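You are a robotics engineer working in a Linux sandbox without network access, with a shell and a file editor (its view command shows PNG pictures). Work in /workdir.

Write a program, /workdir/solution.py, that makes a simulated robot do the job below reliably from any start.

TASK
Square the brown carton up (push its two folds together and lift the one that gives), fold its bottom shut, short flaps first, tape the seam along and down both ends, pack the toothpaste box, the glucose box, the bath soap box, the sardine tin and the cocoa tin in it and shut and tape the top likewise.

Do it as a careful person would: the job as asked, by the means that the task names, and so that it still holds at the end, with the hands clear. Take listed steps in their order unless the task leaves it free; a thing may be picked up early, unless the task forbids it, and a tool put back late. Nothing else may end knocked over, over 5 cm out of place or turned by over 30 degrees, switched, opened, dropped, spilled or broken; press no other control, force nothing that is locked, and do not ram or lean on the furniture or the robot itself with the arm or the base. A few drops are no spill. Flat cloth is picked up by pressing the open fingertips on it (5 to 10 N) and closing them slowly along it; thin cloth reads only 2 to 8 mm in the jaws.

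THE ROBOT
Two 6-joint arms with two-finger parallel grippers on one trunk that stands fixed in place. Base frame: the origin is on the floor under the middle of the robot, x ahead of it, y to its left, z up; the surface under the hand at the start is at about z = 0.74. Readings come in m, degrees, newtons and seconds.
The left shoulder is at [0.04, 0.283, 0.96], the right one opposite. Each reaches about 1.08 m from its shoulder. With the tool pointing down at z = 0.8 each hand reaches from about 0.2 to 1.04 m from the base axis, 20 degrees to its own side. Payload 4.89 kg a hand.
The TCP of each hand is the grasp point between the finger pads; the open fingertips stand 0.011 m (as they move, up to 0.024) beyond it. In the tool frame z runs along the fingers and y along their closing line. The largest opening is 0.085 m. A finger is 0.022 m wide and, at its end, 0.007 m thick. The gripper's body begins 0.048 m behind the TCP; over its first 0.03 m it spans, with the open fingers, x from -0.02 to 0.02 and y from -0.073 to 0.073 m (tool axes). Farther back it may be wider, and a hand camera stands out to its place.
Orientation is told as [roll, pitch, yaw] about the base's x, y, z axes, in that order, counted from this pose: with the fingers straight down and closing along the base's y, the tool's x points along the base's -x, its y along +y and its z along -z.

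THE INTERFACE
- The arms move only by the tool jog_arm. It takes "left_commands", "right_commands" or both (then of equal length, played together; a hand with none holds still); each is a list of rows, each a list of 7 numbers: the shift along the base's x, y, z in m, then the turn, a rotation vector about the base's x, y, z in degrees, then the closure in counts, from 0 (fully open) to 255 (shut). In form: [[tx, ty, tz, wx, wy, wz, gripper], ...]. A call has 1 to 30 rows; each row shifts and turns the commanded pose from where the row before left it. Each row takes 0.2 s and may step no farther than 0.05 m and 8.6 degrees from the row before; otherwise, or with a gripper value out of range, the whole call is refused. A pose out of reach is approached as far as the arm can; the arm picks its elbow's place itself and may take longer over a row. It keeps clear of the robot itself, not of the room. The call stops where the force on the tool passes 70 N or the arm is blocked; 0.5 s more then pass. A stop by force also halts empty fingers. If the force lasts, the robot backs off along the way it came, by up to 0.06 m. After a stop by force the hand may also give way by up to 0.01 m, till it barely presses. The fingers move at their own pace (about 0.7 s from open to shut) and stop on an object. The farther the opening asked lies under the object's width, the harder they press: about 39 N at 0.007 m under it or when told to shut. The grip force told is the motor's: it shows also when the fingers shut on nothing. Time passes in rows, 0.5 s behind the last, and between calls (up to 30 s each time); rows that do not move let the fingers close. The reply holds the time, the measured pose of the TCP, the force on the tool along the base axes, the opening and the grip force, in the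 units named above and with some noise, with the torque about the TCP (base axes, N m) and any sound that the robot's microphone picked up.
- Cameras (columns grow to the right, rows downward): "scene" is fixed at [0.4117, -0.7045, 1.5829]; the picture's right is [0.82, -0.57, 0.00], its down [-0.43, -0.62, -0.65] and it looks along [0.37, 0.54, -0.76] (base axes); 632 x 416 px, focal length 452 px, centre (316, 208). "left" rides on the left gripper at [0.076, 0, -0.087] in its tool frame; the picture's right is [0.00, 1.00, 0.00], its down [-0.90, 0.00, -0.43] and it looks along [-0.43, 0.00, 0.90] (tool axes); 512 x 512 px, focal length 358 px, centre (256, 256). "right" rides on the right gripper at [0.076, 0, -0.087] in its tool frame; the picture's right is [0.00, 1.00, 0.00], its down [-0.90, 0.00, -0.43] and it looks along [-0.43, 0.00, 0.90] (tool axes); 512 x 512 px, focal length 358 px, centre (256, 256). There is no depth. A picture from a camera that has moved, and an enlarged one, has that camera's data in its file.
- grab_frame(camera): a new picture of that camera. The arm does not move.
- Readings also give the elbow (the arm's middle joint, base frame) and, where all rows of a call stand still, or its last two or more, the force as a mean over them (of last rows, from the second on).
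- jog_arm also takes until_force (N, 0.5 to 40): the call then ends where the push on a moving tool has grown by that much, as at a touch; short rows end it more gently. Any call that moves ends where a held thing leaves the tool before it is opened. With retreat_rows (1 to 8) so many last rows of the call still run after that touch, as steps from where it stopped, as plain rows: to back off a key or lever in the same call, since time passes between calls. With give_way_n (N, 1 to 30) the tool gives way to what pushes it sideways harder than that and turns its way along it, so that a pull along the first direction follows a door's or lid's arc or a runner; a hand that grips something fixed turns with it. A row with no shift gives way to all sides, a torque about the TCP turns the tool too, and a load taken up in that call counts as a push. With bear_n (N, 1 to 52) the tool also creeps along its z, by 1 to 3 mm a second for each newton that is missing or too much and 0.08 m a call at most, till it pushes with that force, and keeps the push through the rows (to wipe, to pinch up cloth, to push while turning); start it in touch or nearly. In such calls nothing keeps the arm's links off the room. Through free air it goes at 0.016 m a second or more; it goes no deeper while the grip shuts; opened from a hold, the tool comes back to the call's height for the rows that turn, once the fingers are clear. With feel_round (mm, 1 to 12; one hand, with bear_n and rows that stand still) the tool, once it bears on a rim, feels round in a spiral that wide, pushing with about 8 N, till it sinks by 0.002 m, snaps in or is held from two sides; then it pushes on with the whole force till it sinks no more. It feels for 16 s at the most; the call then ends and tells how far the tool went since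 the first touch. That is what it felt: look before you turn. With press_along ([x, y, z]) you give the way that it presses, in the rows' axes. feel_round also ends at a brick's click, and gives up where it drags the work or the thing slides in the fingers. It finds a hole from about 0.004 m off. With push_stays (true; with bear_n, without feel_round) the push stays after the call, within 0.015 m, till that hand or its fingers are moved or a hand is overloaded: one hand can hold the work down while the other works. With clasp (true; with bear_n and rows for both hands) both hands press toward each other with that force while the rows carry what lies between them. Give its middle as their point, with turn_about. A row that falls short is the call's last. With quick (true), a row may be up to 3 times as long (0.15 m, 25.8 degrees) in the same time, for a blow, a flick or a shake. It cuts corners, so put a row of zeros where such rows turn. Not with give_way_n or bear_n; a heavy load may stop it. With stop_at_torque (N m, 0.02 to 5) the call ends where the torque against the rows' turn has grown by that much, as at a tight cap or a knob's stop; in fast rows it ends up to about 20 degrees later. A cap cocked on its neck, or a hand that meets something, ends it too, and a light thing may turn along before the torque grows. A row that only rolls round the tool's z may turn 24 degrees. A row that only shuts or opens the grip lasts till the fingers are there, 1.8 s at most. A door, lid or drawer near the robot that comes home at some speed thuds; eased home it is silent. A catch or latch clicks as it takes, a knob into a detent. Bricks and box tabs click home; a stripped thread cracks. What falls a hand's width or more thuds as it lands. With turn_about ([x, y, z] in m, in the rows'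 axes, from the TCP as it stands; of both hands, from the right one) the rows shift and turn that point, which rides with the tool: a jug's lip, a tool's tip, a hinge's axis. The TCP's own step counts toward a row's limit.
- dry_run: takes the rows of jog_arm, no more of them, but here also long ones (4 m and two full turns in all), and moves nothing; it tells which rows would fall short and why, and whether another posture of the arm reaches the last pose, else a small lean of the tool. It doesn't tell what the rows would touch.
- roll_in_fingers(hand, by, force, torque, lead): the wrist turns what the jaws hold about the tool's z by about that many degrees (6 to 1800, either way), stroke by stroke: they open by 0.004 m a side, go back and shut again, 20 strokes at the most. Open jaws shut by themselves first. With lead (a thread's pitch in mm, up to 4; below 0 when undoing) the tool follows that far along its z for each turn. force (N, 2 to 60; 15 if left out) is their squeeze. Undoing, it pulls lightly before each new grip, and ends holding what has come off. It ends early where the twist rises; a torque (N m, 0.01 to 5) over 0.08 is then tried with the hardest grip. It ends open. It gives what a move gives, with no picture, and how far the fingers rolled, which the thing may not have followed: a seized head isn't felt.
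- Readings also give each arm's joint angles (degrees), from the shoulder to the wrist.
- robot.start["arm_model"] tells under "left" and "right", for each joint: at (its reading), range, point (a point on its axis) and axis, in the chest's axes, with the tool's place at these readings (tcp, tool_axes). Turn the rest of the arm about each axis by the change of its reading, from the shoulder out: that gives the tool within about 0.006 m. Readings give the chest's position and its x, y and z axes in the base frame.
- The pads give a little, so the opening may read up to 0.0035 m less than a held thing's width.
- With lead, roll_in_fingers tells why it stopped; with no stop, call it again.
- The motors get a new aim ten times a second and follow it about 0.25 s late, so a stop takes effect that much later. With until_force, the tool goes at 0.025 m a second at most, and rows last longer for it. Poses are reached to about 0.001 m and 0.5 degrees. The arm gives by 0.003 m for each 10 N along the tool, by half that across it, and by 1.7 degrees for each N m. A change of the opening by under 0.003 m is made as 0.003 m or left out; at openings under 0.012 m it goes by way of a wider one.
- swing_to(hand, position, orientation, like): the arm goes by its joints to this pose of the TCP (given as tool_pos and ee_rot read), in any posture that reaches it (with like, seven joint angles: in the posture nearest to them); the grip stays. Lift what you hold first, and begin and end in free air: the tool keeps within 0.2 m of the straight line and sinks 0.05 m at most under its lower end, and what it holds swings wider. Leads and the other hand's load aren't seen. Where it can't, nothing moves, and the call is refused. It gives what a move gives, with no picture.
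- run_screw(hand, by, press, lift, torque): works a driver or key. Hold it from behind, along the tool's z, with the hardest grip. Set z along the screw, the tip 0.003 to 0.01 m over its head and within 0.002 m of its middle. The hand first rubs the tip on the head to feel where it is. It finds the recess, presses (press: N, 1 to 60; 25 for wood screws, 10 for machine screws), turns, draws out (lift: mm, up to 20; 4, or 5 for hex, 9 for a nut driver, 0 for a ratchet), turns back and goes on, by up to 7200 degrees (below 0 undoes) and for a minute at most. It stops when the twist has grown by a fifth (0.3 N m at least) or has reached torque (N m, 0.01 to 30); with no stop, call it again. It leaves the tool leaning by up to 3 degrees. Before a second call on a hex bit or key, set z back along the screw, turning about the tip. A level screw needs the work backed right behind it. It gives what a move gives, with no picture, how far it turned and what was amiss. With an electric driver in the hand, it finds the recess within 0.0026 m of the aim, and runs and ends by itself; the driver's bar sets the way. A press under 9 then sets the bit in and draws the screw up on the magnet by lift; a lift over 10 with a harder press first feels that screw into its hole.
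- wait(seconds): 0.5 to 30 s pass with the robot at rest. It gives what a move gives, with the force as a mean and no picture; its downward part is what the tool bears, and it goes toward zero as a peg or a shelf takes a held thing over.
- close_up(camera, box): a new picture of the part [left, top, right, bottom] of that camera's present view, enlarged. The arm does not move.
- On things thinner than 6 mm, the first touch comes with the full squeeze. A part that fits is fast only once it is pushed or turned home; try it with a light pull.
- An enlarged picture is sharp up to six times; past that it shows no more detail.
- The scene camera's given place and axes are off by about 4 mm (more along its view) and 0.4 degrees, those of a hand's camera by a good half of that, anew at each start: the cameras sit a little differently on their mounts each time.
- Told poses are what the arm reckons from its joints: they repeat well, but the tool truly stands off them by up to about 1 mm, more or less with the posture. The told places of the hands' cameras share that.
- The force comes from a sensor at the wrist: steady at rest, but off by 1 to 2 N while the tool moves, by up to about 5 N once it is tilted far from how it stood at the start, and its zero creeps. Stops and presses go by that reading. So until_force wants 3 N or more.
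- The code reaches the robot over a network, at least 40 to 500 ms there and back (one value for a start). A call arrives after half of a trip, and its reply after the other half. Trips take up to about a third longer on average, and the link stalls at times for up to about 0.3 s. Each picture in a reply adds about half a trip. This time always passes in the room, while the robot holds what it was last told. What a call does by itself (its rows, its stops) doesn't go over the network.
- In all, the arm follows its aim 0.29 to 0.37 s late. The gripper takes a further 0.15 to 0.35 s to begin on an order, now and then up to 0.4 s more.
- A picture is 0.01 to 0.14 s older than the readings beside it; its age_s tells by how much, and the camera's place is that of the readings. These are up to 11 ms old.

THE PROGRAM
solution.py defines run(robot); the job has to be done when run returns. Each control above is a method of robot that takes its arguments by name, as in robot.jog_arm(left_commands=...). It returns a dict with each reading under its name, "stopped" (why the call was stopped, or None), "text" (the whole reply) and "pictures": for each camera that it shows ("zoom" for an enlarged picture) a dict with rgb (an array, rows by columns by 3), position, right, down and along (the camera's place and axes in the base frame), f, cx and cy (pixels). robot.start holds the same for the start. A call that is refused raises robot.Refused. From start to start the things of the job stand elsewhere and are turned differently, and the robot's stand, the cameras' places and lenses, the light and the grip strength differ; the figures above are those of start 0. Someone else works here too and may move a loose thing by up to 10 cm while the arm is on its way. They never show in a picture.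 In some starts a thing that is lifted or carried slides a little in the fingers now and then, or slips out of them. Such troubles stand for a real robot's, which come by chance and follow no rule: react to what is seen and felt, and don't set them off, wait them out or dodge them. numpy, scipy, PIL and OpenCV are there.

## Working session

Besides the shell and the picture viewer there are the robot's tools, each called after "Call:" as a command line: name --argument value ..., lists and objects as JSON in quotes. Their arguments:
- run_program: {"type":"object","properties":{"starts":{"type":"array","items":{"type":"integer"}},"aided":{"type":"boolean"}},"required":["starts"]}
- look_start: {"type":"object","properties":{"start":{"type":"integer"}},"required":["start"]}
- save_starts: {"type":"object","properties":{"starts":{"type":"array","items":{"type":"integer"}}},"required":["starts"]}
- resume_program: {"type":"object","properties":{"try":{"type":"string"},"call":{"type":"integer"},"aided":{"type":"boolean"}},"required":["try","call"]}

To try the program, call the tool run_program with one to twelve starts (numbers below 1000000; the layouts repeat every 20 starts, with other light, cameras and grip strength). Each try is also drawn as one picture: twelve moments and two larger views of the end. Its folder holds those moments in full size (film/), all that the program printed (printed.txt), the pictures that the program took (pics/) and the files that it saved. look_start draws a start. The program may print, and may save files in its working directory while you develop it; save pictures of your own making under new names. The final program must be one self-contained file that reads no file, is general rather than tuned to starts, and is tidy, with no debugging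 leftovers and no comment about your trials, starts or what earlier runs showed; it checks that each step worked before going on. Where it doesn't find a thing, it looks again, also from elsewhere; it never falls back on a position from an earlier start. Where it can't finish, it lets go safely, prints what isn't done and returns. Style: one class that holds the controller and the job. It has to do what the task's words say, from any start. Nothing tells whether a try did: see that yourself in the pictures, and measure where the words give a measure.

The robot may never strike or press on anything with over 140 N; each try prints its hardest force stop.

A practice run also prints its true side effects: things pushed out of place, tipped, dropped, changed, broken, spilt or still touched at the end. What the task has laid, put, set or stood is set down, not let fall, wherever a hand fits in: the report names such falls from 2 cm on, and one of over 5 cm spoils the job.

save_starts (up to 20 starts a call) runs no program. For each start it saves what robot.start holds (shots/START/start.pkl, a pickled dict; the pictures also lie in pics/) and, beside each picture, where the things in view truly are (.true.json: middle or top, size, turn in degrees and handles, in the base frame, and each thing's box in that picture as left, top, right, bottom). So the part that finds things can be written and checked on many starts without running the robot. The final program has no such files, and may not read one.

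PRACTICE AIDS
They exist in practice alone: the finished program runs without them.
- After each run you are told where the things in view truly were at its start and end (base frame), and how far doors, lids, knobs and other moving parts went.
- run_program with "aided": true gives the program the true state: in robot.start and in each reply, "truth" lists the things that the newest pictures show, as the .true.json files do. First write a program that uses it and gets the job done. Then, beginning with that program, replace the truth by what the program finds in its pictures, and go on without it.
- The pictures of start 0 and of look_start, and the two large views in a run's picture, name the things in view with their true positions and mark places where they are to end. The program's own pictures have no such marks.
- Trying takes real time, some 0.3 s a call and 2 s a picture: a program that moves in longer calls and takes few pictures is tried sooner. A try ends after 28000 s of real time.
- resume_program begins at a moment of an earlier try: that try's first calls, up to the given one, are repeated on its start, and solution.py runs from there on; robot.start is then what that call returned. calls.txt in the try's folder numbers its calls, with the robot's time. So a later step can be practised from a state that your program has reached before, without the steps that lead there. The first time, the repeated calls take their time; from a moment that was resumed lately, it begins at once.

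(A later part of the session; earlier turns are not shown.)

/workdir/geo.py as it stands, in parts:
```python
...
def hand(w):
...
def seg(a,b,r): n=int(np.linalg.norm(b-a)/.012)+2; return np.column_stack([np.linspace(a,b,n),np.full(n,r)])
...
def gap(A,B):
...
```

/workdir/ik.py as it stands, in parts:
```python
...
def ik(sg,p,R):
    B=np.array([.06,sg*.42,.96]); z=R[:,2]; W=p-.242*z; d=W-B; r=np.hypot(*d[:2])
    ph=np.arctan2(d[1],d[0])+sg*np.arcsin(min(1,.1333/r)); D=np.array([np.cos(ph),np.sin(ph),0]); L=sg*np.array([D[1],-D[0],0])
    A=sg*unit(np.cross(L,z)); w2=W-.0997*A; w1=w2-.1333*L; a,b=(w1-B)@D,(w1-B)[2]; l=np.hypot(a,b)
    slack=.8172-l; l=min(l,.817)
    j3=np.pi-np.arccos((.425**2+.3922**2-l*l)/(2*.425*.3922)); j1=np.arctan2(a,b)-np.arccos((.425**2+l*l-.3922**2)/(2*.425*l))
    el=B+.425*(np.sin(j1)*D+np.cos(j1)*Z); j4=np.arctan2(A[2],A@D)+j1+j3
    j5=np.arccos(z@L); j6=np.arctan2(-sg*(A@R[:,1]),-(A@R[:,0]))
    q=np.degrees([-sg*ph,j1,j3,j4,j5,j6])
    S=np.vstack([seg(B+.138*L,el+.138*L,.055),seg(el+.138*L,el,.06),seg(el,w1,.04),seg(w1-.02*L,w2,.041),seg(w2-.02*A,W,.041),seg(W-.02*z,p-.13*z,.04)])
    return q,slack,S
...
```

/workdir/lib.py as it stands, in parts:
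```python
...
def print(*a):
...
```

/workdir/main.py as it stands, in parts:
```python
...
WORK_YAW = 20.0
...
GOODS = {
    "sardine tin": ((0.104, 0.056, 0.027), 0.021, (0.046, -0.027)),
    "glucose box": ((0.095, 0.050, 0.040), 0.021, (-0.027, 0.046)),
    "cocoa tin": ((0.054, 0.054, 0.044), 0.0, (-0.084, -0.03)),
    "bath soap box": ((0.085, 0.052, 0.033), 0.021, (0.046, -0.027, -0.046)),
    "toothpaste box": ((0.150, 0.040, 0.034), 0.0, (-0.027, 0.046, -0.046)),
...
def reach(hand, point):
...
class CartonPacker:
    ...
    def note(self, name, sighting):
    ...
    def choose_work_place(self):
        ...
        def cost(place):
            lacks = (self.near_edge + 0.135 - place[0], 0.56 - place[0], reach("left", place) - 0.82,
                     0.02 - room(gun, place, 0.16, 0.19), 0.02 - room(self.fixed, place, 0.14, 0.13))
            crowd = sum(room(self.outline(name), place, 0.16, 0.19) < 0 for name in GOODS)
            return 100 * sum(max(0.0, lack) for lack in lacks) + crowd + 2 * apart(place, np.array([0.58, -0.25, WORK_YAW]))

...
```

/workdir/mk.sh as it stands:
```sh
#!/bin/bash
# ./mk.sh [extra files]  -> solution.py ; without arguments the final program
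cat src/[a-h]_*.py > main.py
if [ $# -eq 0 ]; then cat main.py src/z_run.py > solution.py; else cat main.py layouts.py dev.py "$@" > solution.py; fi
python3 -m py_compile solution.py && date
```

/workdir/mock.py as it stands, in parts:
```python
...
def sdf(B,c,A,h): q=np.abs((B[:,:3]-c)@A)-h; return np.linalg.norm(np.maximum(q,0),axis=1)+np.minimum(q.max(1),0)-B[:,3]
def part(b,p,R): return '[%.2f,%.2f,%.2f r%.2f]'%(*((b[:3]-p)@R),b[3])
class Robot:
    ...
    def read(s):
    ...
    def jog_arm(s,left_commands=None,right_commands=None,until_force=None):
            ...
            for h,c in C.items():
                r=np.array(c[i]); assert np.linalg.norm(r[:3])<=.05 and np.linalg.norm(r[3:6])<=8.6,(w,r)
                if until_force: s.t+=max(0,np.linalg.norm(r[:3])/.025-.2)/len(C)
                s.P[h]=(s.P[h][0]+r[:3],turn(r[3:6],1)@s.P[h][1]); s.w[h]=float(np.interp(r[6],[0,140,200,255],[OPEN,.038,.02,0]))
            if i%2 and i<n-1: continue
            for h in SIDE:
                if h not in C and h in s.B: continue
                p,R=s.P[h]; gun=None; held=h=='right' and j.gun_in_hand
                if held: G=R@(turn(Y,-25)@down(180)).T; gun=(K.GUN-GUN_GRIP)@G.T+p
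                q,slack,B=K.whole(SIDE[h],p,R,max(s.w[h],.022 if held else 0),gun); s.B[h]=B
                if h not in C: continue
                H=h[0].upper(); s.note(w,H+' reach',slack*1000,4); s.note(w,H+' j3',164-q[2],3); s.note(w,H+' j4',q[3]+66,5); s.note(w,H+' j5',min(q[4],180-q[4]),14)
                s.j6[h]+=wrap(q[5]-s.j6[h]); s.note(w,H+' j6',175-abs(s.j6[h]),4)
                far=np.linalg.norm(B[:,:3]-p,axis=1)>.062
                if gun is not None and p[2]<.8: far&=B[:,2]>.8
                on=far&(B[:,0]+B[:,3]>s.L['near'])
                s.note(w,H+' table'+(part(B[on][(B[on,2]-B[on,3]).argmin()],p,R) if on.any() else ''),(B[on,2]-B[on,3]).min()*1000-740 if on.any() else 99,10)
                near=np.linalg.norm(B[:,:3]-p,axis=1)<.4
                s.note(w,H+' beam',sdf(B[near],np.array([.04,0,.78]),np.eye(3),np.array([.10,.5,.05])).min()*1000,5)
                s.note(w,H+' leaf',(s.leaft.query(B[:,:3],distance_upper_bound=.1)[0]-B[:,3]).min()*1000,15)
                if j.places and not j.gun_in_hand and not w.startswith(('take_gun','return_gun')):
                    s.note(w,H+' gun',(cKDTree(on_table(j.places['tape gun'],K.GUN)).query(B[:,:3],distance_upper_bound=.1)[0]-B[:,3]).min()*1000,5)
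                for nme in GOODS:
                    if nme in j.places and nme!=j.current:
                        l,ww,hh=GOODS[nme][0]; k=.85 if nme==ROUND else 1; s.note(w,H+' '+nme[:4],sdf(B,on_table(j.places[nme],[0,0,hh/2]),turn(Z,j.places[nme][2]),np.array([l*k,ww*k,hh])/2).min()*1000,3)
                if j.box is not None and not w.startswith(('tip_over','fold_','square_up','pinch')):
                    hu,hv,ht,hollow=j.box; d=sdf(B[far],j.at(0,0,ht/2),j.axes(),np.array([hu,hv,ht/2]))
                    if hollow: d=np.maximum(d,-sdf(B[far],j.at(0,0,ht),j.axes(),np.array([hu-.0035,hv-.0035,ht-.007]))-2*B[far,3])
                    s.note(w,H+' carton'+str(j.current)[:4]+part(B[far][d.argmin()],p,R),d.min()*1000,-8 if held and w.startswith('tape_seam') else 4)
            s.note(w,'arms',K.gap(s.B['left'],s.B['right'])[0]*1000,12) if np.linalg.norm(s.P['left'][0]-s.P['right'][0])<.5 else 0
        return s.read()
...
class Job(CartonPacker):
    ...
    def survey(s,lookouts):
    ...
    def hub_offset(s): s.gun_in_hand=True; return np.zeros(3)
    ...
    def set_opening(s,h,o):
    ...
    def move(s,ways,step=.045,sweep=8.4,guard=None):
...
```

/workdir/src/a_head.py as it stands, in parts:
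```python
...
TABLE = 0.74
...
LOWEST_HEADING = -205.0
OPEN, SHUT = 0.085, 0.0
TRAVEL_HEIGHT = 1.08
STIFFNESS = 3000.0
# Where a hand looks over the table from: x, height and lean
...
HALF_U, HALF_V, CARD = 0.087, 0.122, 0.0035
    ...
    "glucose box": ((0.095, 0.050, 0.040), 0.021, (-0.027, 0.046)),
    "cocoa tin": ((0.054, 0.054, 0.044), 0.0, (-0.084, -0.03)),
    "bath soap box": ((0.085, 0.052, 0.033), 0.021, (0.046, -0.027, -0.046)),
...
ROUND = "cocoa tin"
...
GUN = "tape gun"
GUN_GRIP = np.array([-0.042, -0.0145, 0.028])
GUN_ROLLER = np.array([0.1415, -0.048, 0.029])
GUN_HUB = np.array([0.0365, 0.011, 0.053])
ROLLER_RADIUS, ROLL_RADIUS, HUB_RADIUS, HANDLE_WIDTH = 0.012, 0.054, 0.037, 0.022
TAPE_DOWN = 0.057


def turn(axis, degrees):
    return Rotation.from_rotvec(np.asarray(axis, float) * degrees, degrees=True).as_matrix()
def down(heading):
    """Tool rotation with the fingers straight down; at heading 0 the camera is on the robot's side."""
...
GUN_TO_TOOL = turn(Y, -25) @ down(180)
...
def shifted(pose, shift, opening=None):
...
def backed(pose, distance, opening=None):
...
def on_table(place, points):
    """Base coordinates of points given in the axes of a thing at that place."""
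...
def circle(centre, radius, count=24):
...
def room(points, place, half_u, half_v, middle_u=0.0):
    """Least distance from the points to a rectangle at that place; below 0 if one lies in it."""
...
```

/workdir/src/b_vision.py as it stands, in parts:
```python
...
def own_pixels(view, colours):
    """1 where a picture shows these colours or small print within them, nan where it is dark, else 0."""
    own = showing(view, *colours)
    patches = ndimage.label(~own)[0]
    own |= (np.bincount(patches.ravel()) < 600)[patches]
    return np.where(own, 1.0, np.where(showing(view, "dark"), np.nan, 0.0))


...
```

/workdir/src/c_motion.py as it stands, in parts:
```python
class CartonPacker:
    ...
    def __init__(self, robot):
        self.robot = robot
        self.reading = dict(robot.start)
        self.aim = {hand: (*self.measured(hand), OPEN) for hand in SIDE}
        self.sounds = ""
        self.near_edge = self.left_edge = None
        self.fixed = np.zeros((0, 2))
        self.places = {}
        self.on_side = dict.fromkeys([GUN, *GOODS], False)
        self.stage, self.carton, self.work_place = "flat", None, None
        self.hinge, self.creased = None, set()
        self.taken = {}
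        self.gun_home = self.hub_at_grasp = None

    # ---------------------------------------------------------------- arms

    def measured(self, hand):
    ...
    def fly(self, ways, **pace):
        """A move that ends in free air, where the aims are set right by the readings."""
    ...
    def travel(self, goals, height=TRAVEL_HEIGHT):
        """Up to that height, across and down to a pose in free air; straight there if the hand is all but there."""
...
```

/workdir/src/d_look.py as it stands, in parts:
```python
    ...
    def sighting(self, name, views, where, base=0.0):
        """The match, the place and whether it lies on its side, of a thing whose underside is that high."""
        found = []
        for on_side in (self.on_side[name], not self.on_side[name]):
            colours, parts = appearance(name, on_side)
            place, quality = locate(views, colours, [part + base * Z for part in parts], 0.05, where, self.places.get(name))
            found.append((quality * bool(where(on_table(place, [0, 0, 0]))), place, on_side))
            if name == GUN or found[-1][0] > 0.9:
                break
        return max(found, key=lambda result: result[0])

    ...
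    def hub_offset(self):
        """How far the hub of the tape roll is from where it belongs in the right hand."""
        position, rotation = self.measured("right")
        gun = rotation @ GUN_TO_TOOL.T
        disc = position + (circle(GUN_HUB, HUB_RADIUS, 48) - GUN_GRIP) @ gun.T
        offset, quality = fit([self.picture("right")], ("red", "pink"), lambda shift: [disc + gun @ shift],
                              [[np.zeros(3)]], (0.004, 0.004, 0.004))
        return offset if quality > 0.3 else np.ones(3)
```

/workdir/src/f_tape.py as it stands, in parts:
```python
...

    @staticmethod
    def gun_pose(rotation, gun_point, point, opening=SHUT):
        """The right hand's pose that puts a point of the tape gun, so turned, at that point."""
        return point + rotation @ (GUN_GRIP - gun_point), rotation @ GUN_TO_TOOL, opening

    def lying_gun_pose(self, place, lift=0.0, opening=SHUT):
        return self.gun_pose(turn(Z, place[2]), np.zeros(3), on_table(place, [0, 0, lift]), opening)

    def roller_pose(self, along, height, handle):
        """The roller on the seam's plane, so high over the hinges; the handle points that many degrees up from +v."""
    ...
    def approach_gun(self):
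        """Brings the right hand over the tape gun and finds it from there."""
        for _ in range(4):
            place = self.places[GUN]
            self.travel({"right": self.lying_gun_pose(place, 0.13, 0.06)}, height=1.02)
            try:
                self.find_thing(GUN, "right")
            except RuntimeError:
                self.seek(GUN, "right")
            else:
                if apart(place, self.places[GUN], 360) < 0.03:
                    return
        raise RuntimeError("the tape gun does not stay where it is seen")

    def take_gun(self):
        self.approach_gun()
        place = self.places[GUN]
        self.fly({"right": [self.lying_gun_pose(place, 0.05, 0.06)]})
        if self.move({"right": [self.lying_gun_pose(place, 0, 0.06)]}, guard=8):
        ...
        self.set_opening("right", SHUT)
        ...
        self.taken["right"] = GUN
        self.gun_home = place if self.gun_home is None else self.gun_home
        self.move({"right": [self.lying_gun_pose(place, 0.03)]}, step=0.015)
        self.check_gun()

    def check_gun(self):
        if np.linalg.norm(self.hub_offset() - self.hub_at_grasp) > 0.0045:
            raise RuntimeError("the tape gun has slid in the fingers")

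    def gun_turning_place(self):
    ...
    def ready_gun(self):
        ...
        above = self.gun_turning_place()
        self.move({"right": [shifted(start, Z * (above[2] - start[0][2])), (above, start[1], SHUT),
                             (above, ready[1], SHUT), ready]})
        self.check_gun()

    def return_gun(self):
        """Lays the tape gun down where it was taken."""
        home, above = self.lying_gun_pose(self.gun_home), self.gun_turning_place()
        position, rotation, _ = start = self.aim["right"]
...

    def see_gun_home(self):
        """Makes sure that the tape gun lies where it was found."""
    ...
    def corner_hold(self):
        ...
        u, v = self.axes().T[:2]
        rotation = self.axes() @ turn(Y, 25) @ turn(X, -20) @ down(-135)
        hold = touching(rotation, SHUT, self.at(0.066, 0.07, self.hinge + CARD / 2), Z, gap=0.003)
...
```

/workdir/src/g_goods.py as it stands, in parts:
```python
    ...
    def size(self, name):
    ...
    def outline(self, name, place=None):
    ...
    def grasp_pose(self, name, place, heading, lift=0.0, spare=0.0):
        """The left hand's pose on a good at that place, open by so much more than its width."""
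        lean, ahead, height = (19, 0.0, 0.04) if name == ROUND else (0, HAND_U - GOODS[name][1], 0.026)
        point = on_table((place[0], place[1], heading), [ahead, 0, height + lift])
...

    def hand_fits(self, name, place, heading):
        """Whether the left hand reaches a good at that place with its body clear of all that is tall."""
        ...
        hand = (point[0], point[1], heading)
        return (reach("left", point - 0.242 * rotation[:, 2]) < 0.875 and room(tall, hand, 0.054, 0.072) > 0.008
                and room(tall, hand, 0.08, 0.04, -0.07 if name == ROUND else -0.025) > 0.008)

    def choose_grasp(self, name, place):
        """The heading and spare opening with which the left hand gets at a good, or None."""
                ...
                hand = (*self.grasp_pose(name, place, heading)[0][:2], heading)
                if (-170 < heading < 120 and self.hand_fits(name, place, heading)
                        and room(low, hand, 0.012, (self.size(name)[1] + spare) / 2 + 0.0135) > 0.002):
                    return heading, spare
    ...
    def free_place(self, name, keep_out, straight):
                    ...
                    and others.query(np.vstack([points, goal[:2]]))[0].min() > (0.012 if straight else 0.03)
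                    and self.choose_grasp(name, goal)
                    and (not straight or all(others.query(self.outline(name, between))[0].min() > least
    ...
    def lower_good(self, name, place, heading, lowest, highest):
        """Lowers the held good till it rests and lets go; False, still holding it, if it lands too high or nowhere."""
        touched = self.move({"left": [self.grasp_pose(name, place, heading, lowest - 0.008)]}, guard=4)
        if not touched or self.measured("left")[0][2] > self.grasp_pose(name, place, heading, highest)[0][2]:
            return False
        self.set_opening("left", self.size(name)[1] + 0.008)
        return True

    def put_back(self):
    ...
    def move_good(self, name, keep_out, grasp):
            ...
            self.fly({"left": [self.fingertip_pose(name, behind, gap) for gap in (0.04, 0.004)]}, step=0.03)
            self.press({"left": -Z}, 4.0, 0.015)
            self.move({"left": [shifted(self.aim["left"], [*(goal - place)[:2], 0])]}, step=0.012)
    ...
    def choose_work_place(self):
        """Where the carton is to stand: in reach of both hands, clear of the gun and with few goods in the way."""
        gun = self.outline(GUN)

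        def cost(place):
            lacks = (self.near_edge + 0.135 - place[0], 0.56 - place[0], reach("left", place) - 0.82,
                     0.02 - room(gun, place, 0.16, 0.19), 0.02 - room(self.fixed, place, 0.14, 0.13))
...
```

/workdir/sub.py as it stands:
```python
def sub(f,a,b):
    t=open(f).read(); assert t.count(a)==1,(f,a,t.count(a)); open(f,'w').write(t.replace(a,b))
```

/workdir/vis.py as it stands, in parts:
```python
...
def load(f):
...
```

View /workdir/tmp/m.png

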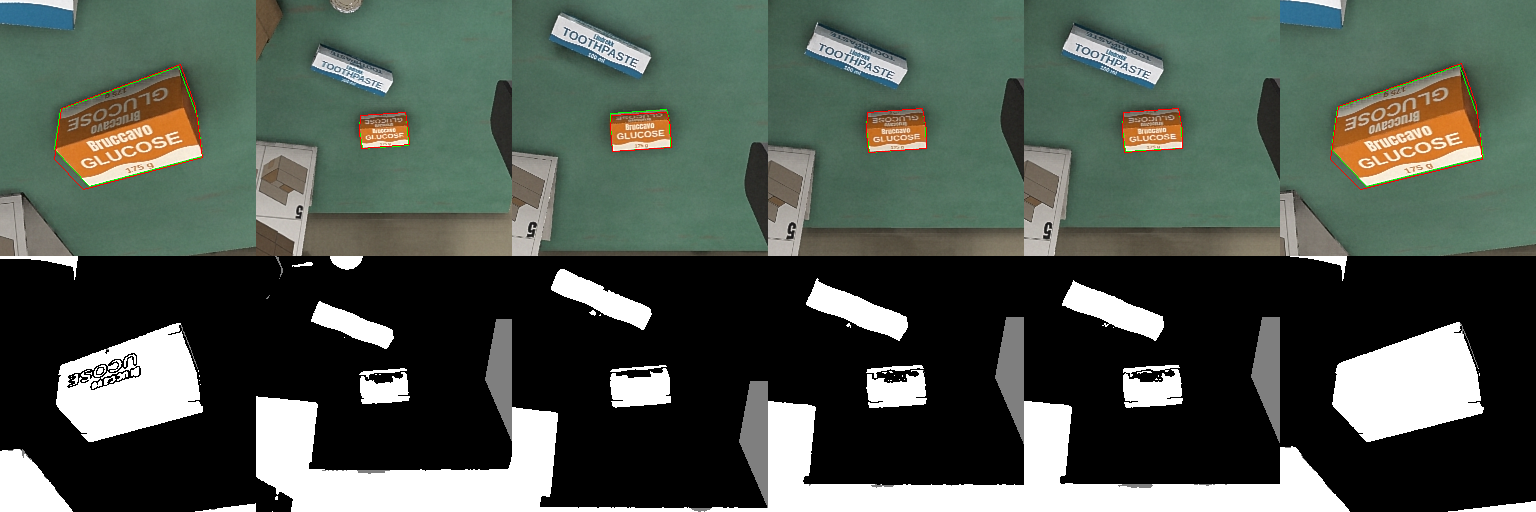

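```bash
cd /workdir; rm -rf src_v2; cp -r src src_v2; cat > tmp/p1.py <<'E'
import sys; sys.path.insert(0,'.')
from sub import sub
sub('src/a_head.py','''GUN_GRIP = np.array([-0.042, -0.0145, 0.028])
''','''GUN_GRIP = np.array([-0.036, -0.0145, 0.028])
GUN_NOSE = np.array([0.155, -0.048, 0.0])
''')
sub('src/a_head.py','''TAPE_DOWN = 0.057
''','''TAPE_DOWN = 0.057
# The gun is carried nose down by this angle, so that its weight twists it less in the fingers
HANGING = 36.0
''')
sub('src/a_head.py','''OPEN, SHUT = 0.085, 0.0
''','''OPEN, SHUT = 0.085, 0.0
PAD_MIDDLE = 0.014
''')
sub('src/a_head.py','''(-0.084, -0.03))''','''(-0.083, -0.089))''')
sub('src/b_vision.py','''    patches = ndimage.label(~own)[0]
''','''    own |= ndimage.binary_closing(own, np.ones((3, 3)))
    patches = ndimage.label(~own)[0]
''')
sub('src/c_motion.py','''        self.gun_home = self.hub_at_grasp = None
''','''        self.gun_home = self.hub_at_grasp = None
        self.sag = 0.0
''')
sub('src/d_look.py','''        for on_side in (self.on_side[name], not self.on_side[name]):''','''        for on_side in (False, True):''')
sub('src/d_look.py','''found[-1][0] > 0.9:
                break
        return max(found, key=lambda result: result[0])''','''found[-1][0] > 0.94:
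                break
        return max(found, key=lambda result: result[0] - 0.06 * result[2])''')
sub('src/d_look.py','''        position, rotation = self.measured("right")
        gun = rotation @ GUN_TO_TOOL.T
        disc = position + (circle(GUN_HUB, HUB_RADIUS, 48) - GUN_GRIP) @ gun.T
''','''        origin, gun = self.held_gun()
        disc = origin + circle(GUN_HUB, HUB_RADIUS, 48) @ gun.T
''')
sub('src/f_tape.py','''    @staticmethod
    def gun_pose(rotation, gun_point, point, opening=SHUT):
        """The right hand's pose that puts a point of the tape gun, so turned, at that point."""
        return point + rotation @ (GUN_GRIP - gun_point), rotation @ GUN_TO_TOOL, opening

    def lying_gun_pose(self, place, lift=0.0, opening=SHUT):
        return self.gun_pose(turn(Z, place[2]), np.zeros(3), on_table(place, [0, 0, lift]), opening)
''','''    def gun_pose(self, rotation, gun_point, point, opening=SHUT):
        """The right hand's pose that puts a point of the tape gun, so turned, at that point."""
        tool = rotation @ turn(Y, -self.sag) @ GUN_TO_TOOL
        return backed((point + rotation @ (GUN_GRIP - gun_point), tool, opening), PAD_MIDDLE)

    def held_gun(self):
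        """The origin and rotation of the tape gun in the right hand."""
        position, tool = self.measured("right")
        rotation = tool @ GUN_TO_TOOL.T @ turn(Y, self.sag)
        return position + PAD_MIDDLE * tool[:, 2] - rotation @ GUN_GRIP, rotation

    def lying_gun_pose(self, place, lift=0.0, opening=SHUT, pitch=0.0):
        """The gun over a place, its nose lifted so high and its handle raised by the pitch."""
        return self.gun_pose(turn(Z, place[2]) @ turn(Y, pitch), GUN_NOSE, on_table(place, GUN_NOSE + lift * Z), opening)
''')
sub('src/f_tape.py','''        for _ in range(4):
            place = self.places[GUN]
            self.travel({"right": self.lying_gun_pose(place, 0.13, 0.06)}, height=1.02)''','''        self.sag = 0.0
        for _ in range(4):
            place = self.places[GUN]
            self.travel({"right": self.lying_gun_pose(place, 0.12, 0.06)}, height=1.02)''')
sub('src/f_tape.py','''self.lying_gun_pose(place, 0.05, 0.06)''','''self.lying_gun_pose(place, 0.04, 0.06)''')
sub('src/f_tape.py','''        self.move({"right": [self.lying_gun_pose(place, 0.03)]}, step=0.015)
        self.check_gun()

    def check_gun(self):
        if np.linalg.norm(self.hub_offset() - self.hub_at_grasp) > 0.0045:
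            raise RuntimeError("the tape gun has slid in the fingers")
''','''        pitches = np.linspace(0, 1, 9)[1:] ** 1.5 * HANGING
        self.move({"right": [self.lying_gun_pose(place, pitch / HANGING * 0.015, pitch=pitch) for pitch in pitches]})
        self.check_gun()

    def check_gun(self):
        """Allows for the angle by which the gun has turned between the pads; it may not have slid far."""
        slid, swing = self.hub_offset() - self.hub_at_grasp, np.cross(Y, GUN_HUB - GUN_GRIP)
        angle = slid @ swing / (swing @ swing)
        self.sag += np.degrees(np.clip(angle, -0.4, 0.4))
        if abs(self.sag) > 9 or np.linalg.norm(slid - angle * swing) > 0.005:
            raise RuntimeError("the tape gun has slid in the fingers")
''')
sub('src/f_tape.py','''[shifted(start, Z * (above[2] - start[0][2])), (above, start[1], SHUT),
                             (above, ready[1], SHUT), ready]})''','''[shifted(start, 0.02 * Z), shifted(start, 0.06 * Z), (above, start[1], SHUT),
                             (above, ready[1], SHUT), ready]})''')
t=open('src/f_tape.py').read(); a=t.index('        home, above = self.lying_gun_pose(self.gun_home)'); b=t.index('    def see_gun_home')
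open('src/f_tape.py','w').write(t[:a]+'''        start, above, home = self.aim["right"], self.gun_turning_place(), self.gun_home
        hanging = self.lying_gun_pose(home, 0.075, pitch=HANGING)
        origin, gun = self.held_gun()
        way = [shifted(start, 0.06 * Z), (above, hanging[1], SHUT), hanging]
        if gun[2, 2] < 0.6:
            below = TABLE + self.hinge + 0.05 - (origin + gun @ GUN_ROLLER)[2]
            way[:1] = [shifted(start, Z * max(0.0, below)), self.roller_pose(-HALF_V - 0.04, 0.05, 100),
                       (above, self.roller_pose(0, 0, 142)[1], SHUT)]
        elif np.linalg.norm((origin + gun @ GUN_NOSE - on_table(home, GUN_NOSE))[:2]) < 0.05:
            way = []
        self.move({"right": way + [self.lying_gun_pose(home, 0.02, pitch=pitch) for pitch in np.linspace(HANGING, 0, 6)]})
        self.places[GUN] = home
        self.move({"right": [self.lying_gun_pose(home, -0.008)]}, guard=6)
        self.set_opening("right", 0.06)
        self.fly({"right": [self.lying_gun_pose(home, 0.12, 0.06)]})

'''+t[b:])
sub('src/g_goods.py','''(19, 0.0, 0.04)''','''(15, 0.0, 0.04)''')
sub('src/g_goods.py','''    def hand_fits(self, name, place, heading):''','''    def hand_fits(self, name, place, heading, margin=0.008):''')
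sub('src/g_goods.py','''< 0.875 and room(tall, hand, 0.054, 0.072) > 0.008
                and room(tall, hand, 0.08, 0.04, -0.07 if name == ROUND else -0.025) > 0.008)''','''< 0.883 - margin and room(tall, hand, 0.054, 0.072) > margin
                and room(tall, hand, 0.08, 0.04, -0.07 if name == ROUND else -0.025) > margin)''')
sub('src/g_goods.py','''    def choose_grasp(self, name, place):''','''    def choose_grasp(self, name, place, margin=0.008):''')
sub('src/g_goods.py','''self.hand_fits(name, place, heading)
                        and room(low, hand, 0.012, (self.size(name)[1] + spare) / 2 + 0.0135) > 0.002):''','''self.hand_fits(name, place, heading, margin)
                        and room(low, hand, 0.012, (self.size(name)[1] + spare) / 2 + 0.0075) > margin):''')
sub('src/g_goods.py','''and self.choose_grasp(name, goal)''','''and self.choose_grasp(name, goal, 0.02)''')
sub('src/g_goods.py','''        touched = self.move({"left": [self.grasp_pose(name, place, heading, lowest - 0.008)]}, guard=4)
        if not touched or self.measured("left")[0][2] > self.grasp_pose(name, place, heading, highest)[0][2]:
            return False
''','''        touched = self.move({"left": [self.grasp_pose(name, place, heading, lowest - 0.008)]}, guard=4)
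        height = self.measured("left")[0][2] - self.grasp_pose(name, place, heading)[0][2]
        if height > highest or not touched and height < lowest - 0.004:
            return False
        self.aim["left"] = (*self.measured("left"), SHUT)
''')
sub('src/g_goods.py','''4.0, 0.015)''','''4.0, 0.025)''')
sub('mock.py','''G=R@(turn(Y,-25)@down(180)).T; gun=(K.GUN-GUN_GRIP)@G.T+p''','''G=R@(turn(Y,-25)@down(180)).T; gun=(K.GUN-GUN_GRIP)@G.T+p+PAD_MIDDLE*R[:,2]''')
sub('mock.py','''if gun is not None and p[2]<.8: far&=B[:,2]>.8''','''if gun is not None and w.startswith(('take_gun','return_gun')): far&=(B[:,2]>.8)|(B[:,3]>0)''')
sub('ik.py','''seg(w1-.02*L,w2,.041),seg(w2-.02*A,W,.041)''','''seg(w1-.02*L,w2+.015*L,.041),seg(w2-.04*A,W,.041)''')
E
python3 tmp/p1.py; ./mk.sh; OMP_NUM_THREADS=1 python3 mock.py 2>&1 | cut -c1-190
```

```text
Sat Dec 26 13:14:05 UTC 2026
0 t=622 calls=269 edge 0.51 work [ 0.65 -0.14] bath[0.03 0.04] coco[0.145 0.23 ] flat[-0.04   0.04   4.288] sard-drag[-0.106  0.095] lifts 4 23 0 4 11
1 t=588 calls=252 edge 0.46 work [ 0.59 -0.2 ] flat[-0.02 -0.02  0.  ] gluc-drag[-0.044  0.046] lifts 3 6 7 10 2
2 t=601 calls=265 edge 0.36 work [ 0.56 -0.23] coco[-0.005  0.083] bath[0.037 0.208] gluc[0.032 0.045] lifts 9 4 2 2 2
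3 t=589 calls=262 edge 0.36 work [ 0.56 -0.23] gluc[0.028 0.057] bath[-0.07   0.023] flat[-0.04  0.04  0.  ] lifts 4 2 4 13 2
4 t=562 calls=244 edge 0.36 work [ 0.56 -0.23] flat[-0.02  0.    0.  ] lifts 1 0 8 9 0
5 t=551 calls=238 edge 0.46 work [ 0.6  -0.19]  lifts 6 10 3 1 3
6 t=569 calls=244 edge 0.46 work [ 0.6  -0.19] toot-drag[-0.081  0.024] lifts 22 0 15 2 4
7 t=578 calls=252 edge 0.41 work [ 0.56 -0.23] gluc[-0.     0.077] bath-drag[-0.066  0.014] lifts 4 6 13 12 3
8 t=590 calls=258 edge 0.51 work [ 0.64 -0.15] bath[-0.091  0.241] flat[-0.04  0.02  0.  ] toot-drag[-0.041  0.037] lifts 3 5 0 14 4
9 t=547 calls=238 edge 0.46 work [ 0.59 -0.2 ]  lifts 5 3 5 7 13
10 t=551 calls=238 edge 0.37 work [ 0.56 -0.23]  lifts 1 7 17 6 2
11 t=581 calls=256 edge 0.51 work [ 0.64 -0.15] gluc[0.022 0.268] coco[0.173 0.03 ] lifts 13 0 3 0 5
12 t=563 calls=243 edge 0.46 work [ 0.59 -0.21] toot-drag[-0.008  0.012] lifts 4 3 13 5 2
13 t=560 calls=239 edge 0.42 work [ 0.56 -0.23]  lifts 6 0 18 5 6
14 t=549 calls=238 edge 0.41 work [ 0.56 -0.23]  lifts 2 3 22 4 5
15 t=625 calls=276 edge 0.46 work [ 0.6  -0.19] sard[-0.009  0.036] gluc[0.045 0.032] coco[0.116 0.148] flat[-0.02   0.02   8.466] toot-drag[-0.1    0.061] lifts 15 2 14 3 8
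16 t=554 calls=238 edge 0.36 work [ 0.56 -0.23]  lifts 1 1 7 11 0
17 t=571 calls=244 edge 0.36 work [ 0.56 -0.23] flat[ 0.   -0.04  0.  ] lifts 0 9 11 12 0
18 t=607 calls=263 edge 0.46 work [ 0.6  -0.19] coco[0.007 0.266] gluc-drag[0.029 0.035] flat[-0.04   0.02  12.458] toot-drag[-0.084  0.046] lifts 6 4 6 3 4
The carton is packed and taped.
The carton is packed and taped.
The carton is packed and taped.
The carton is packed and taped.
The carton is packed and taped.
The carton is packed and taped.
The carton is packed and taped.
The carton is packed and taped.
The carton is packed and taped.
The carton is packed and taped.
The carton is packed and taped.
The carton is packed and taped.
The carton is packed and taped.
The carton is packed and taped.
The carton is packed and taped.
The carton is packed and taped.
The carton is packed and taped.
The carton is packed and taped.
The carton is packed and taped.
The carton is packed and taped.
19 t=552 calls=239 edge 0.36 work [ 0.56 -0.23]  lifts 5 0 13 6 2
bottom shut tape_seam:956 arms 7 4@0 5@8 5@11 11@5 11@6
bottom shut tape_seam:967 arms 9 5@0 6@8 6@11 10@5 10@6
flat square_up:645 R gun 2 3@8 4@3
flat swing:669 L coco 1 2@16
top open approach_good:1059 L reach 1 4@14
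top shut tape_seam:956 arms 7 4@0 5@8 5@11 11@5 11@6
top shut tape_seam:961 R beam 10 0@2 0@3 0@4 0@7 0@10
top shut tape_seam:964 R beam 10 -1@2 -1@3 -1@4 -1@7 -1@10
top shut tape_seam:967 arms 9 5@0 6@8 6@11 10@5 10@6
```

```bash
cd /workdir; sed -i 's/0.56 - place\[0\], reach/0.575 - place[0], reach/' src/g_goods.py; ./mk.sh; sed -n '956p;967p' main.py; tail -8 geo.py; python3 - <<'E'
import re
t=open('mock.py').read()
t=t.replace("""s.note(w,'arms',K.gap(s.B['left'],s.B['right'])[0]*1000,12) if np.linalg.norm(s.P['left'][0]-s.P['right'][0])<.5 else 0""","""if np.linalg.norm(s.P['left'][0]-s.P['right'][0])<.5:
                A,B=s.B['left'],s.B['right']; D=np.linalg.norm(A[:,None,:3]-B[None,B[:,3]>0,:3],axis=2)-A[:,3:]-B[B[:,3]>0,3]; D2=np.linalg.norm(B[:,None,:3]-A[None,A[:,3]>0,:3],axis=2)-B[:,3:]-A[A[:,3]>0,3]
                if D.min()<D2.min(): ia,ib=np.unravel_index(D.argmin(),D.shape); a,b=A[ia],B[B[:,3]>0][ib]
                else: ib,ia=np.unravel_index(D2.argmin(),D2.shape); a,b=A[A[:,3]>0][ia],B[ib]
                s.note(w,'links'+part(a,*s.P['left'])+part(b,*s.P['right']),min(D.min(),D2.min())*1000,12)
                s.note(w,'arms',K.gap(A,B)[0]*1000,12)""")
open('tmp/mock3.py','w').write("import sys; sys.path.insert(0,'.')\n"+t)
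E
OMP_NUM_THREADS=1 python3 tmp/mock3.py 0 2 2>&1 | cut -c1-190
```

```text
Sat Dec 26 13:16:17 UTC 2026
        self.move({"right": round_edge(1, 0.003, np.linspace(20, 65, 5))[::-1]}, step=0.02, sweep=6)
            self.move({"right": [self.roller_pose(along + 0.09, lowest + 0.02, 75)]}, step=0.008)
    if gun is not None: B=np.vstack([B,np.column_stack([gun,np.zeros(len(gun))])])
    return B
def gap(A,B):
    best=(9,None)
    for ra in np.unique(A[:,3]):
        T=cKDTree(A[A[:,3]==ra,:3]); d,i=T.query(B[:,:3]); d=d-ra-B[:,3]; j=d.argmin()
        if d[j]<best[0]: best=(d[j],(ra,B[j]))
    return best
0 t=622 calls=269 edge 0.51 work [ 0.65 -0.14] bath[0.03 0.04] coco[0.145 0.23 ] flat[-0.04   0.04   4.288] sard-drag[-0.106  0.095] lifts 4 23 0 4 11
2 t=620 calls=274 edge 0.36 work [ 0.72 -0.04] toot[-0.013  0.101] coco[-0.045  0.203] gluc[0.172 0.285] flat[ 0.   -0.02  0.  ] lifts 27 4 2 7 16
bottom open fold_flaps:795 R leaf 1 -36@2
bottom open fold_flaps:795 R reach 1 -24@2
bottom open fold_flaps:803 R reach 1 -16@2
bottom open fold_flaps:803 R leaf 1 -33@2
bottom open fold_flaps:804 R reach 1 -45@2
bottom open fold_flaps:804 R leaf 1 -33@2
bottom shut find_carton:581 R leaf 1 2@2
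bottom shut find_carton:581 R reach 1 -3@2
bottom shut tip_over:724 R leaf 1 -35@2
bottom shut tip_over:724 R reach 1 -33@2
bottom shut tip_over:727 R reach 1 -25@2
bottom shut tip_over:727 R leaf 1 -34@2
bottom shut tip_over:728 R reach 1 -26@2
bottom shut tip_over:728 R leaf 1 -38@2
bottom shut tip_over:729 R reach 1 -32@2
bottom shut tip_over:729 R leaf 1 -35@2
bottom shut ready_gun:878 R leaf 1 1@2
bottom shut return_gun:894 R leaf 1 1@2
bottom shut tape_seam:942 R leaf 1 1@2
bottom shut tape_seam:944 R leaf 1 2@2
bottom shut tape_seam:945 R leaf 1 2@2
bottom shut tape_seam:947 R leaf 1 4@2
bottom shut tape_seam:954 links[-0.04,-0.13,-0.24 r0.04][-0.09,0.01,-0.01 r0.00] 1 -3@2
bottom shut tape_seam:954 arms 1 -3@2
bottom shut tape_seam:956 links[-0.01,-0.14,-0.24 r0.04][-0.08,0.01,-0.01 r0.00] 1 4@0
bottom shut tape_seam:956 arms 2 -5@2 4@0
bottom shut tape_seam:956 links[-0.01,-0.14,-0.24 r0.04][-0.07,-0.01,-0.00 r0.00] 1 8@0
bottom shut tape_seam:956 links[-0.04,-0.13,-0.24 r0.04][-0.08,0.01,-0.01 r0.00] 1 -3@2
bottom shut tape_seam:956 links[-0.04,-0.13,-0.24 r0.04][-0.08,-0.01,-0.01 r0.00] 1 -5@2
bottom shut tape_seam:956 links[-0.12,-0.50,-0.21 r0.06][-0.00,-0.00,-0.26 r0.04] 1 5@2
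bottom shut tape_seam:956 links[-0.11,-0.52,-0.18 r0.06][-0.00,-0.00,-0.26 r0.04] 1 8@2
bottom shut tape_seam:967 links[-0.01,-0.14,-0.24 r0.04][-0.11,-0.01,-0.02 r0.00] 1 8@0
bottom shut tape_seam:967 arms 2 5@0 7@2
bottom shut tape_seam:967 links[-0.01,-0.14,-0.24 r0.04][-0.10,-0.01,-0.02 r0.00] 1 5@0
bottom shut tape_seam:967 links[-0.04,-0.13,-0.24 r0.04][-0.11,-0.01,-0.02 r0.00] 1 7@2
lying find_carton:581 R reach 1 -22@2
lying find_carton:581 R leaf 1 14@2
lying tip_over:724 R leaf 1 -35@2
lying tip_over:724 R reach 1 -37@2
lying tip_over:727 R reach 1 -32@2
lying tip_over:727 R leaf 1 -36@2
lying tip_over:728 R reach 1 -33@2
lying tip_over:728 R leaf 1 -37@2
lying tip_over:729 R reach 1 -40@2
lying tip_over:729 R leaf 1 -37@2
lying taped find_carton:581 R leaf 1 -2@2
lying taped tip_over:712 R leaf 1 4@2
lying taped tip_over:724 R leaf 1 -37@2
lying taped tip_over:724 R reach 1 -25@2
lying taped tip_over:727 R reach 1 -21@2
lying taped tip_over:727 R leaf 1 -37@2
lying taped tip_over:728 R reach 1 -23@2
lying taped tip_over:728 R leaf 1 -38@2
lying taped tip_over:729 R reach 1 -28@2
lying taped tip_over:729 R leaf 1 -37@2
top open fold_three_flaps:771 R leaf 1 5@2
top open fold_three_flaps:772 R leaf 1 13@2
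top open fold_flaps:795 R leaf 1 -37@2
top open fold_flaps:795 R reach 1 -15@2
top open fold_flaps:803 R reach 1 -6@2
top open fold_flaps:803 R leaf 1 -35@2
top open fold_flaps:804 R reach 1 -34@2
top open fold_flaps:804 R leaf 1 -40@2
top shut ready_gun:878 R leaf 1 1@2
top shut return_gun:894 R leaf 1 1@2
top shut tape_seam:942 R leaf 1 0@2
top shut tape_seam:944 R leaf 1 1@2
top shut tape_seam:945 R leaf 1 1@2
top shut tape_seam:947 R leaf 1 1@2
top shut tape_seam:954 links[-0.04,-0.13,-0.24 r0.04][-0.09,0.01,-0.01 r0.00] 1 -3@2
top shut tape_seam:954 arms 1 -3@2
top shut tape_seam:956 links[-0.01,-0.14,-0.24 r0.04][-0.08,0.01,-0.01 r0.00] 1 4@0
top shut tape_seam:956 arms 2 -5@2 4@0
top shut tape_seam:956 links[-0.01,-0.14,-0.24 r0.04][-0.07,-0.01,-0.00 r0.00] 1 8@0
top shut tape_seam:956 links[-0.04,-0.13,-0.24 r0.04][-0.08,0.01,-0.01 r0.00] 1 -3@2
top shut tape_seam:956 links[-0.04,-0.13,-0.24 r0.04][-0.08,-0.01,-0.01 r0.00] 1 -5@2
top shut tape_seam:961 R table[0.07,0.12,-0.24 r0.04] 1 -2@2
top shut tape_seam:964 R table[0.07,0.12,-0.24 r0.04] 1 -2@2
top shut tape_seam:967 links[-0.01,-0.14,-0.24 r0.04][-0.11,-0.01,-0.02 r0.00] 1 8@0
top shut tape_seam:967 arms 2 5@0 7@2
top shut tape_seam:967 links[-0.01,-0.14,-0.24 r0.04][-0.10,-0.01,-0.02 r0.00] 1 5@0
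top shut tape_seam:967 links[-0.04,-0.13,-0.24 r0.04][-0.11,-0.01,-0.02 r0.00] 1 7@2
```

```bash
cd /workdir; cat > tmp/p2.py <<'E'
import sys; sys.path.insert(0,'.')
from sub import sub
t=open('src/g_goods.py').read(); a=t.index('        gun = self.outline(GUN)\n\n        def cost(place):\n            lacks = (self.near_edge + 0.135'); b=t.index('    @staticmethod\n    def squaring_zones')
open('src/g_goods.py','w').write(t[:a]+'''        gun, nearest = self.outline(GUN), max(self.near_edge + 0.135, 0.56)

        def cost(place):
            lacks = (reach("left", place) - 0.82, 0.02 - room(gun, place, 0.16, 0.19), 0.02 - room(self.fixed, place, 0.14, 0.13))
            crowd = sum(room(self.outline(name), place, 0.16, 0.19) < 0 for name in GOODS)
            return 100 * sum(max(0.0, lack) for lack in lacks) + crowd + 20 * abs(place[0] - 0.575) + 2 * abs(place[1] + 0.25)

        return min((np.array([nearest + ahead, y, WORK_YAW]) for ahead in (0, 0.005, 0.01, 0.015)
                    for y in np.arange(-0.3, -0.05, 0.01)), key=cost)

'''+t[b:])
sub('src/f_tape.py','turn(Y, 25) @ turn(X, -20)','turn(Y, 27) @ turn(X, -20)')
sub('mock.py','''s.note(w,H+' beam',sdf(B[near],np.array([.04,0,.78]),np.eye(3),np.array([.10,.5,.05])).min()*1000,5)''','''d=sdf(B[near],np.array([.04,0,.78]),np.eye(3),np.array([.10,.5,.05])); s.note(w,H+' beam'+part(B[near][d.argmin()],p,R),d.min()*1000,5)''')
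E
python3 tmp/p2.py; ./mk.sh; OMP_NUM_THREADS=1 python3 mock.py 2>&1 | grep -v "^The carton" | cut -c1-150; python3 -c "
import pickle,numpy as np
S=pickle.load(open('tmp/survey.pkl','rb'))
for k in range(20):
    F=S[k]['fixed']; F=F[(F[:,1]>-.45)&(F[:,1]<0)]; print(k,round(S[k]['near'],3),F[:,0].min().round(3) if len(F) else None,S[k]['places']['tape gun'].round(2),end=' | ')"
```

```text
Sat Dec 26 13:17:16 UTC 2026
0 t=622 calls=269 edge 0.51 work [ 0.645 -0.15 ] bath[0.03 0.04] coco[0.145 0.23 ] flat[-0.04   0.04   4.288] sard-drag[-0.106  0.095] lifts 4 23 0 4 
1 t=588 calls=252 edge 0.46 work [ 0.59 -0.2 ] flat[-0.02 -0.02  0.  ] gluc-drag[-0.044  0.046] lifts 3 6 7 10 2
2 t=601 calls=265 edge 0.36 work [ 0.56 -0.23] coco[-0.005  0.083] bath[0.037 0.208] gluc[0.032 0.045] lifts 9 4 2 2 2
3 t=589 calls=262 edge 0.36 work [ 0.575 -0.21 ] gluc[0.048 0.077] bath[-0.07   0.043] flat[-0.04  0.04  0.  ] lifts 4 0 4 13 2
4 t=561 calls=244 edge 0.36 work [ 0.575 -0.21 ] flat[-0.02  0.    0.  ] lifts 1 1 8 9 0
5 t=552 calls=238 edge 0.46 work [ 0.595 -0.2  ]  lifts 6 10 3 0 3
6 t=569 calls=244 edge 0.46 work [ 0.595 -0.2  ] toot-drag[-0.081  0.024] lifts 22 0 15 2 4
7 t=583 calls=252 edge 0.41 work [ 0.575 -0.21 ] gluc[-0.     0.097] bath-drag[-0.266  0.114] lifts 4 6 13 11 3
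8 t=590 calls=258 edge 0.51 work [ 0.64 -0.15] bath[-0.091  0.241] flat[-0.04  0.02  0.  ] toot-drag[-0.041  0.037] lifts 3 5 0 14 4
9 t=547 calls=238 edge 0.46 work [ 0.595 -0.2  ]  lifts 5 3 5 7 13
10 t=552 calls=238 edge 0.37 work [ 0.575 -0.21 ]  lifts 1 7 17 7 4
11 t=581 calls=256 edge 0.51 work [ 0.64 -0.15] gluc[0.022 0.268] coco[0.173 0.03 ] lifts 13 0 3 0 5
12 t=563 calls=243 edge 0.46 work [ 0.595 -0.21 ] toot-drag[-0.008  0.012] lifts 4 3 13 5 2
13 t=559 calls=239 edge 0.42 work [ 0.575 -0.21 ]  lifts 6 0 18 5 6
14 t=549 calls=238 edge 0.41 work [ 0.56 -0.23]  lifts 2 3 22 4 5
15 t=625 calls=276 edge 0.46 work [ 0.595 -0.2  ] sard[-0.009  0.036] gluc[0.045 0.012] coco[0.116 0.148] flat[-0.02   0.02   8.466] toot-drag[-0.1   
16 t=553 calls=238 edge 0.36 work [ 0.575 -0.21 ]  lifts 1 1 7 11 0
17 t=570 calls=244 edge 0.36 work [ 0.575 -0.21 ] flat[ 0.   -0.04  0.  ] lifts 0 9 11 12 0
18 t=607 calls=263 edge 0.46 work [ 0.595 -0.2  ] coco[0.007 0.266] gluc-drag[0.029 0.035] flat[-0.04   0.02  12.458] toot-drag[-0.084  0.046] lifts 6
19 t=551 calls=239 edge 0.36 work [ 0.575 -0.21 ]  lifts 5 0 13 6 2
flat square_up:645 R gun 2 3@8 4@3
flat swing:669 L coco 1 2@16
top open approach_good:1059 L reach 1 4@14
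top open move_good:1116 L cartonbath[0.01,-0.06,-0.06 r0.00] 1 -1@7
top open move_good:1116 L cartonbath[-0.01,-0.06,-0.06 r0.00] 1 -2@7
top shut tape_seam:961 R beam[0.05,0.09,-0.25 r0.04] 2 0@2 0@14
top shut tape_seam:964 R beam[0.05,0.09,-0.25 r0.04] 2 -1@2 -1@14
0 0.51 0.945 [ 0.85 -0.63  3.99] | 1 0.455 0.905 [  0.8   -0.56 -10.02] | 2 0.36 0.76 [ 0.61 -0.73 11.26] | 3 0.36 0.85 [ 0.63 -0.58 23.77] | 4 0.36 0.77 [ 0.6  -0.56 32.47] | 5 0.46 0.905 [ 0.73 -0.55  9.37] | 6 0.46 0.905 [ 0.73 -0.53 -0.89] | 7 0.405 0.875 [ 0.62 -0.71 10.03] | 8 0.505 0.93 [ 0.73 -0.55 26.66] | 9 0.46 0.895 [ 0.69 -0.53 23.15] | 10 0.365 0.845 [ 0.62 -0.59 25.75] | 11 0.505 0.9 [ 0.72 -0.6  10.51] | 12 0.46 0.855 [ 0.71 -0.55  6.33] | 13 0.415 0.86 [ 0.61 -0.51  0.22] | 14 0.41 0.8 [ 0.74 -0.63 32.81] | 15 0.46 0.905 [ 0.67 -0.7   9.72] | 16 0.36 0.845 [ 0.62 -0.52 -1.39] | 17 0.36 0.84 [ 0.6  -0.55  4.49] | 18 0.46 0.95 [ 0.69 -0.67  0.33] | 19 0.36 0.8 [ 0.67 -0.58 19.74] | 
```

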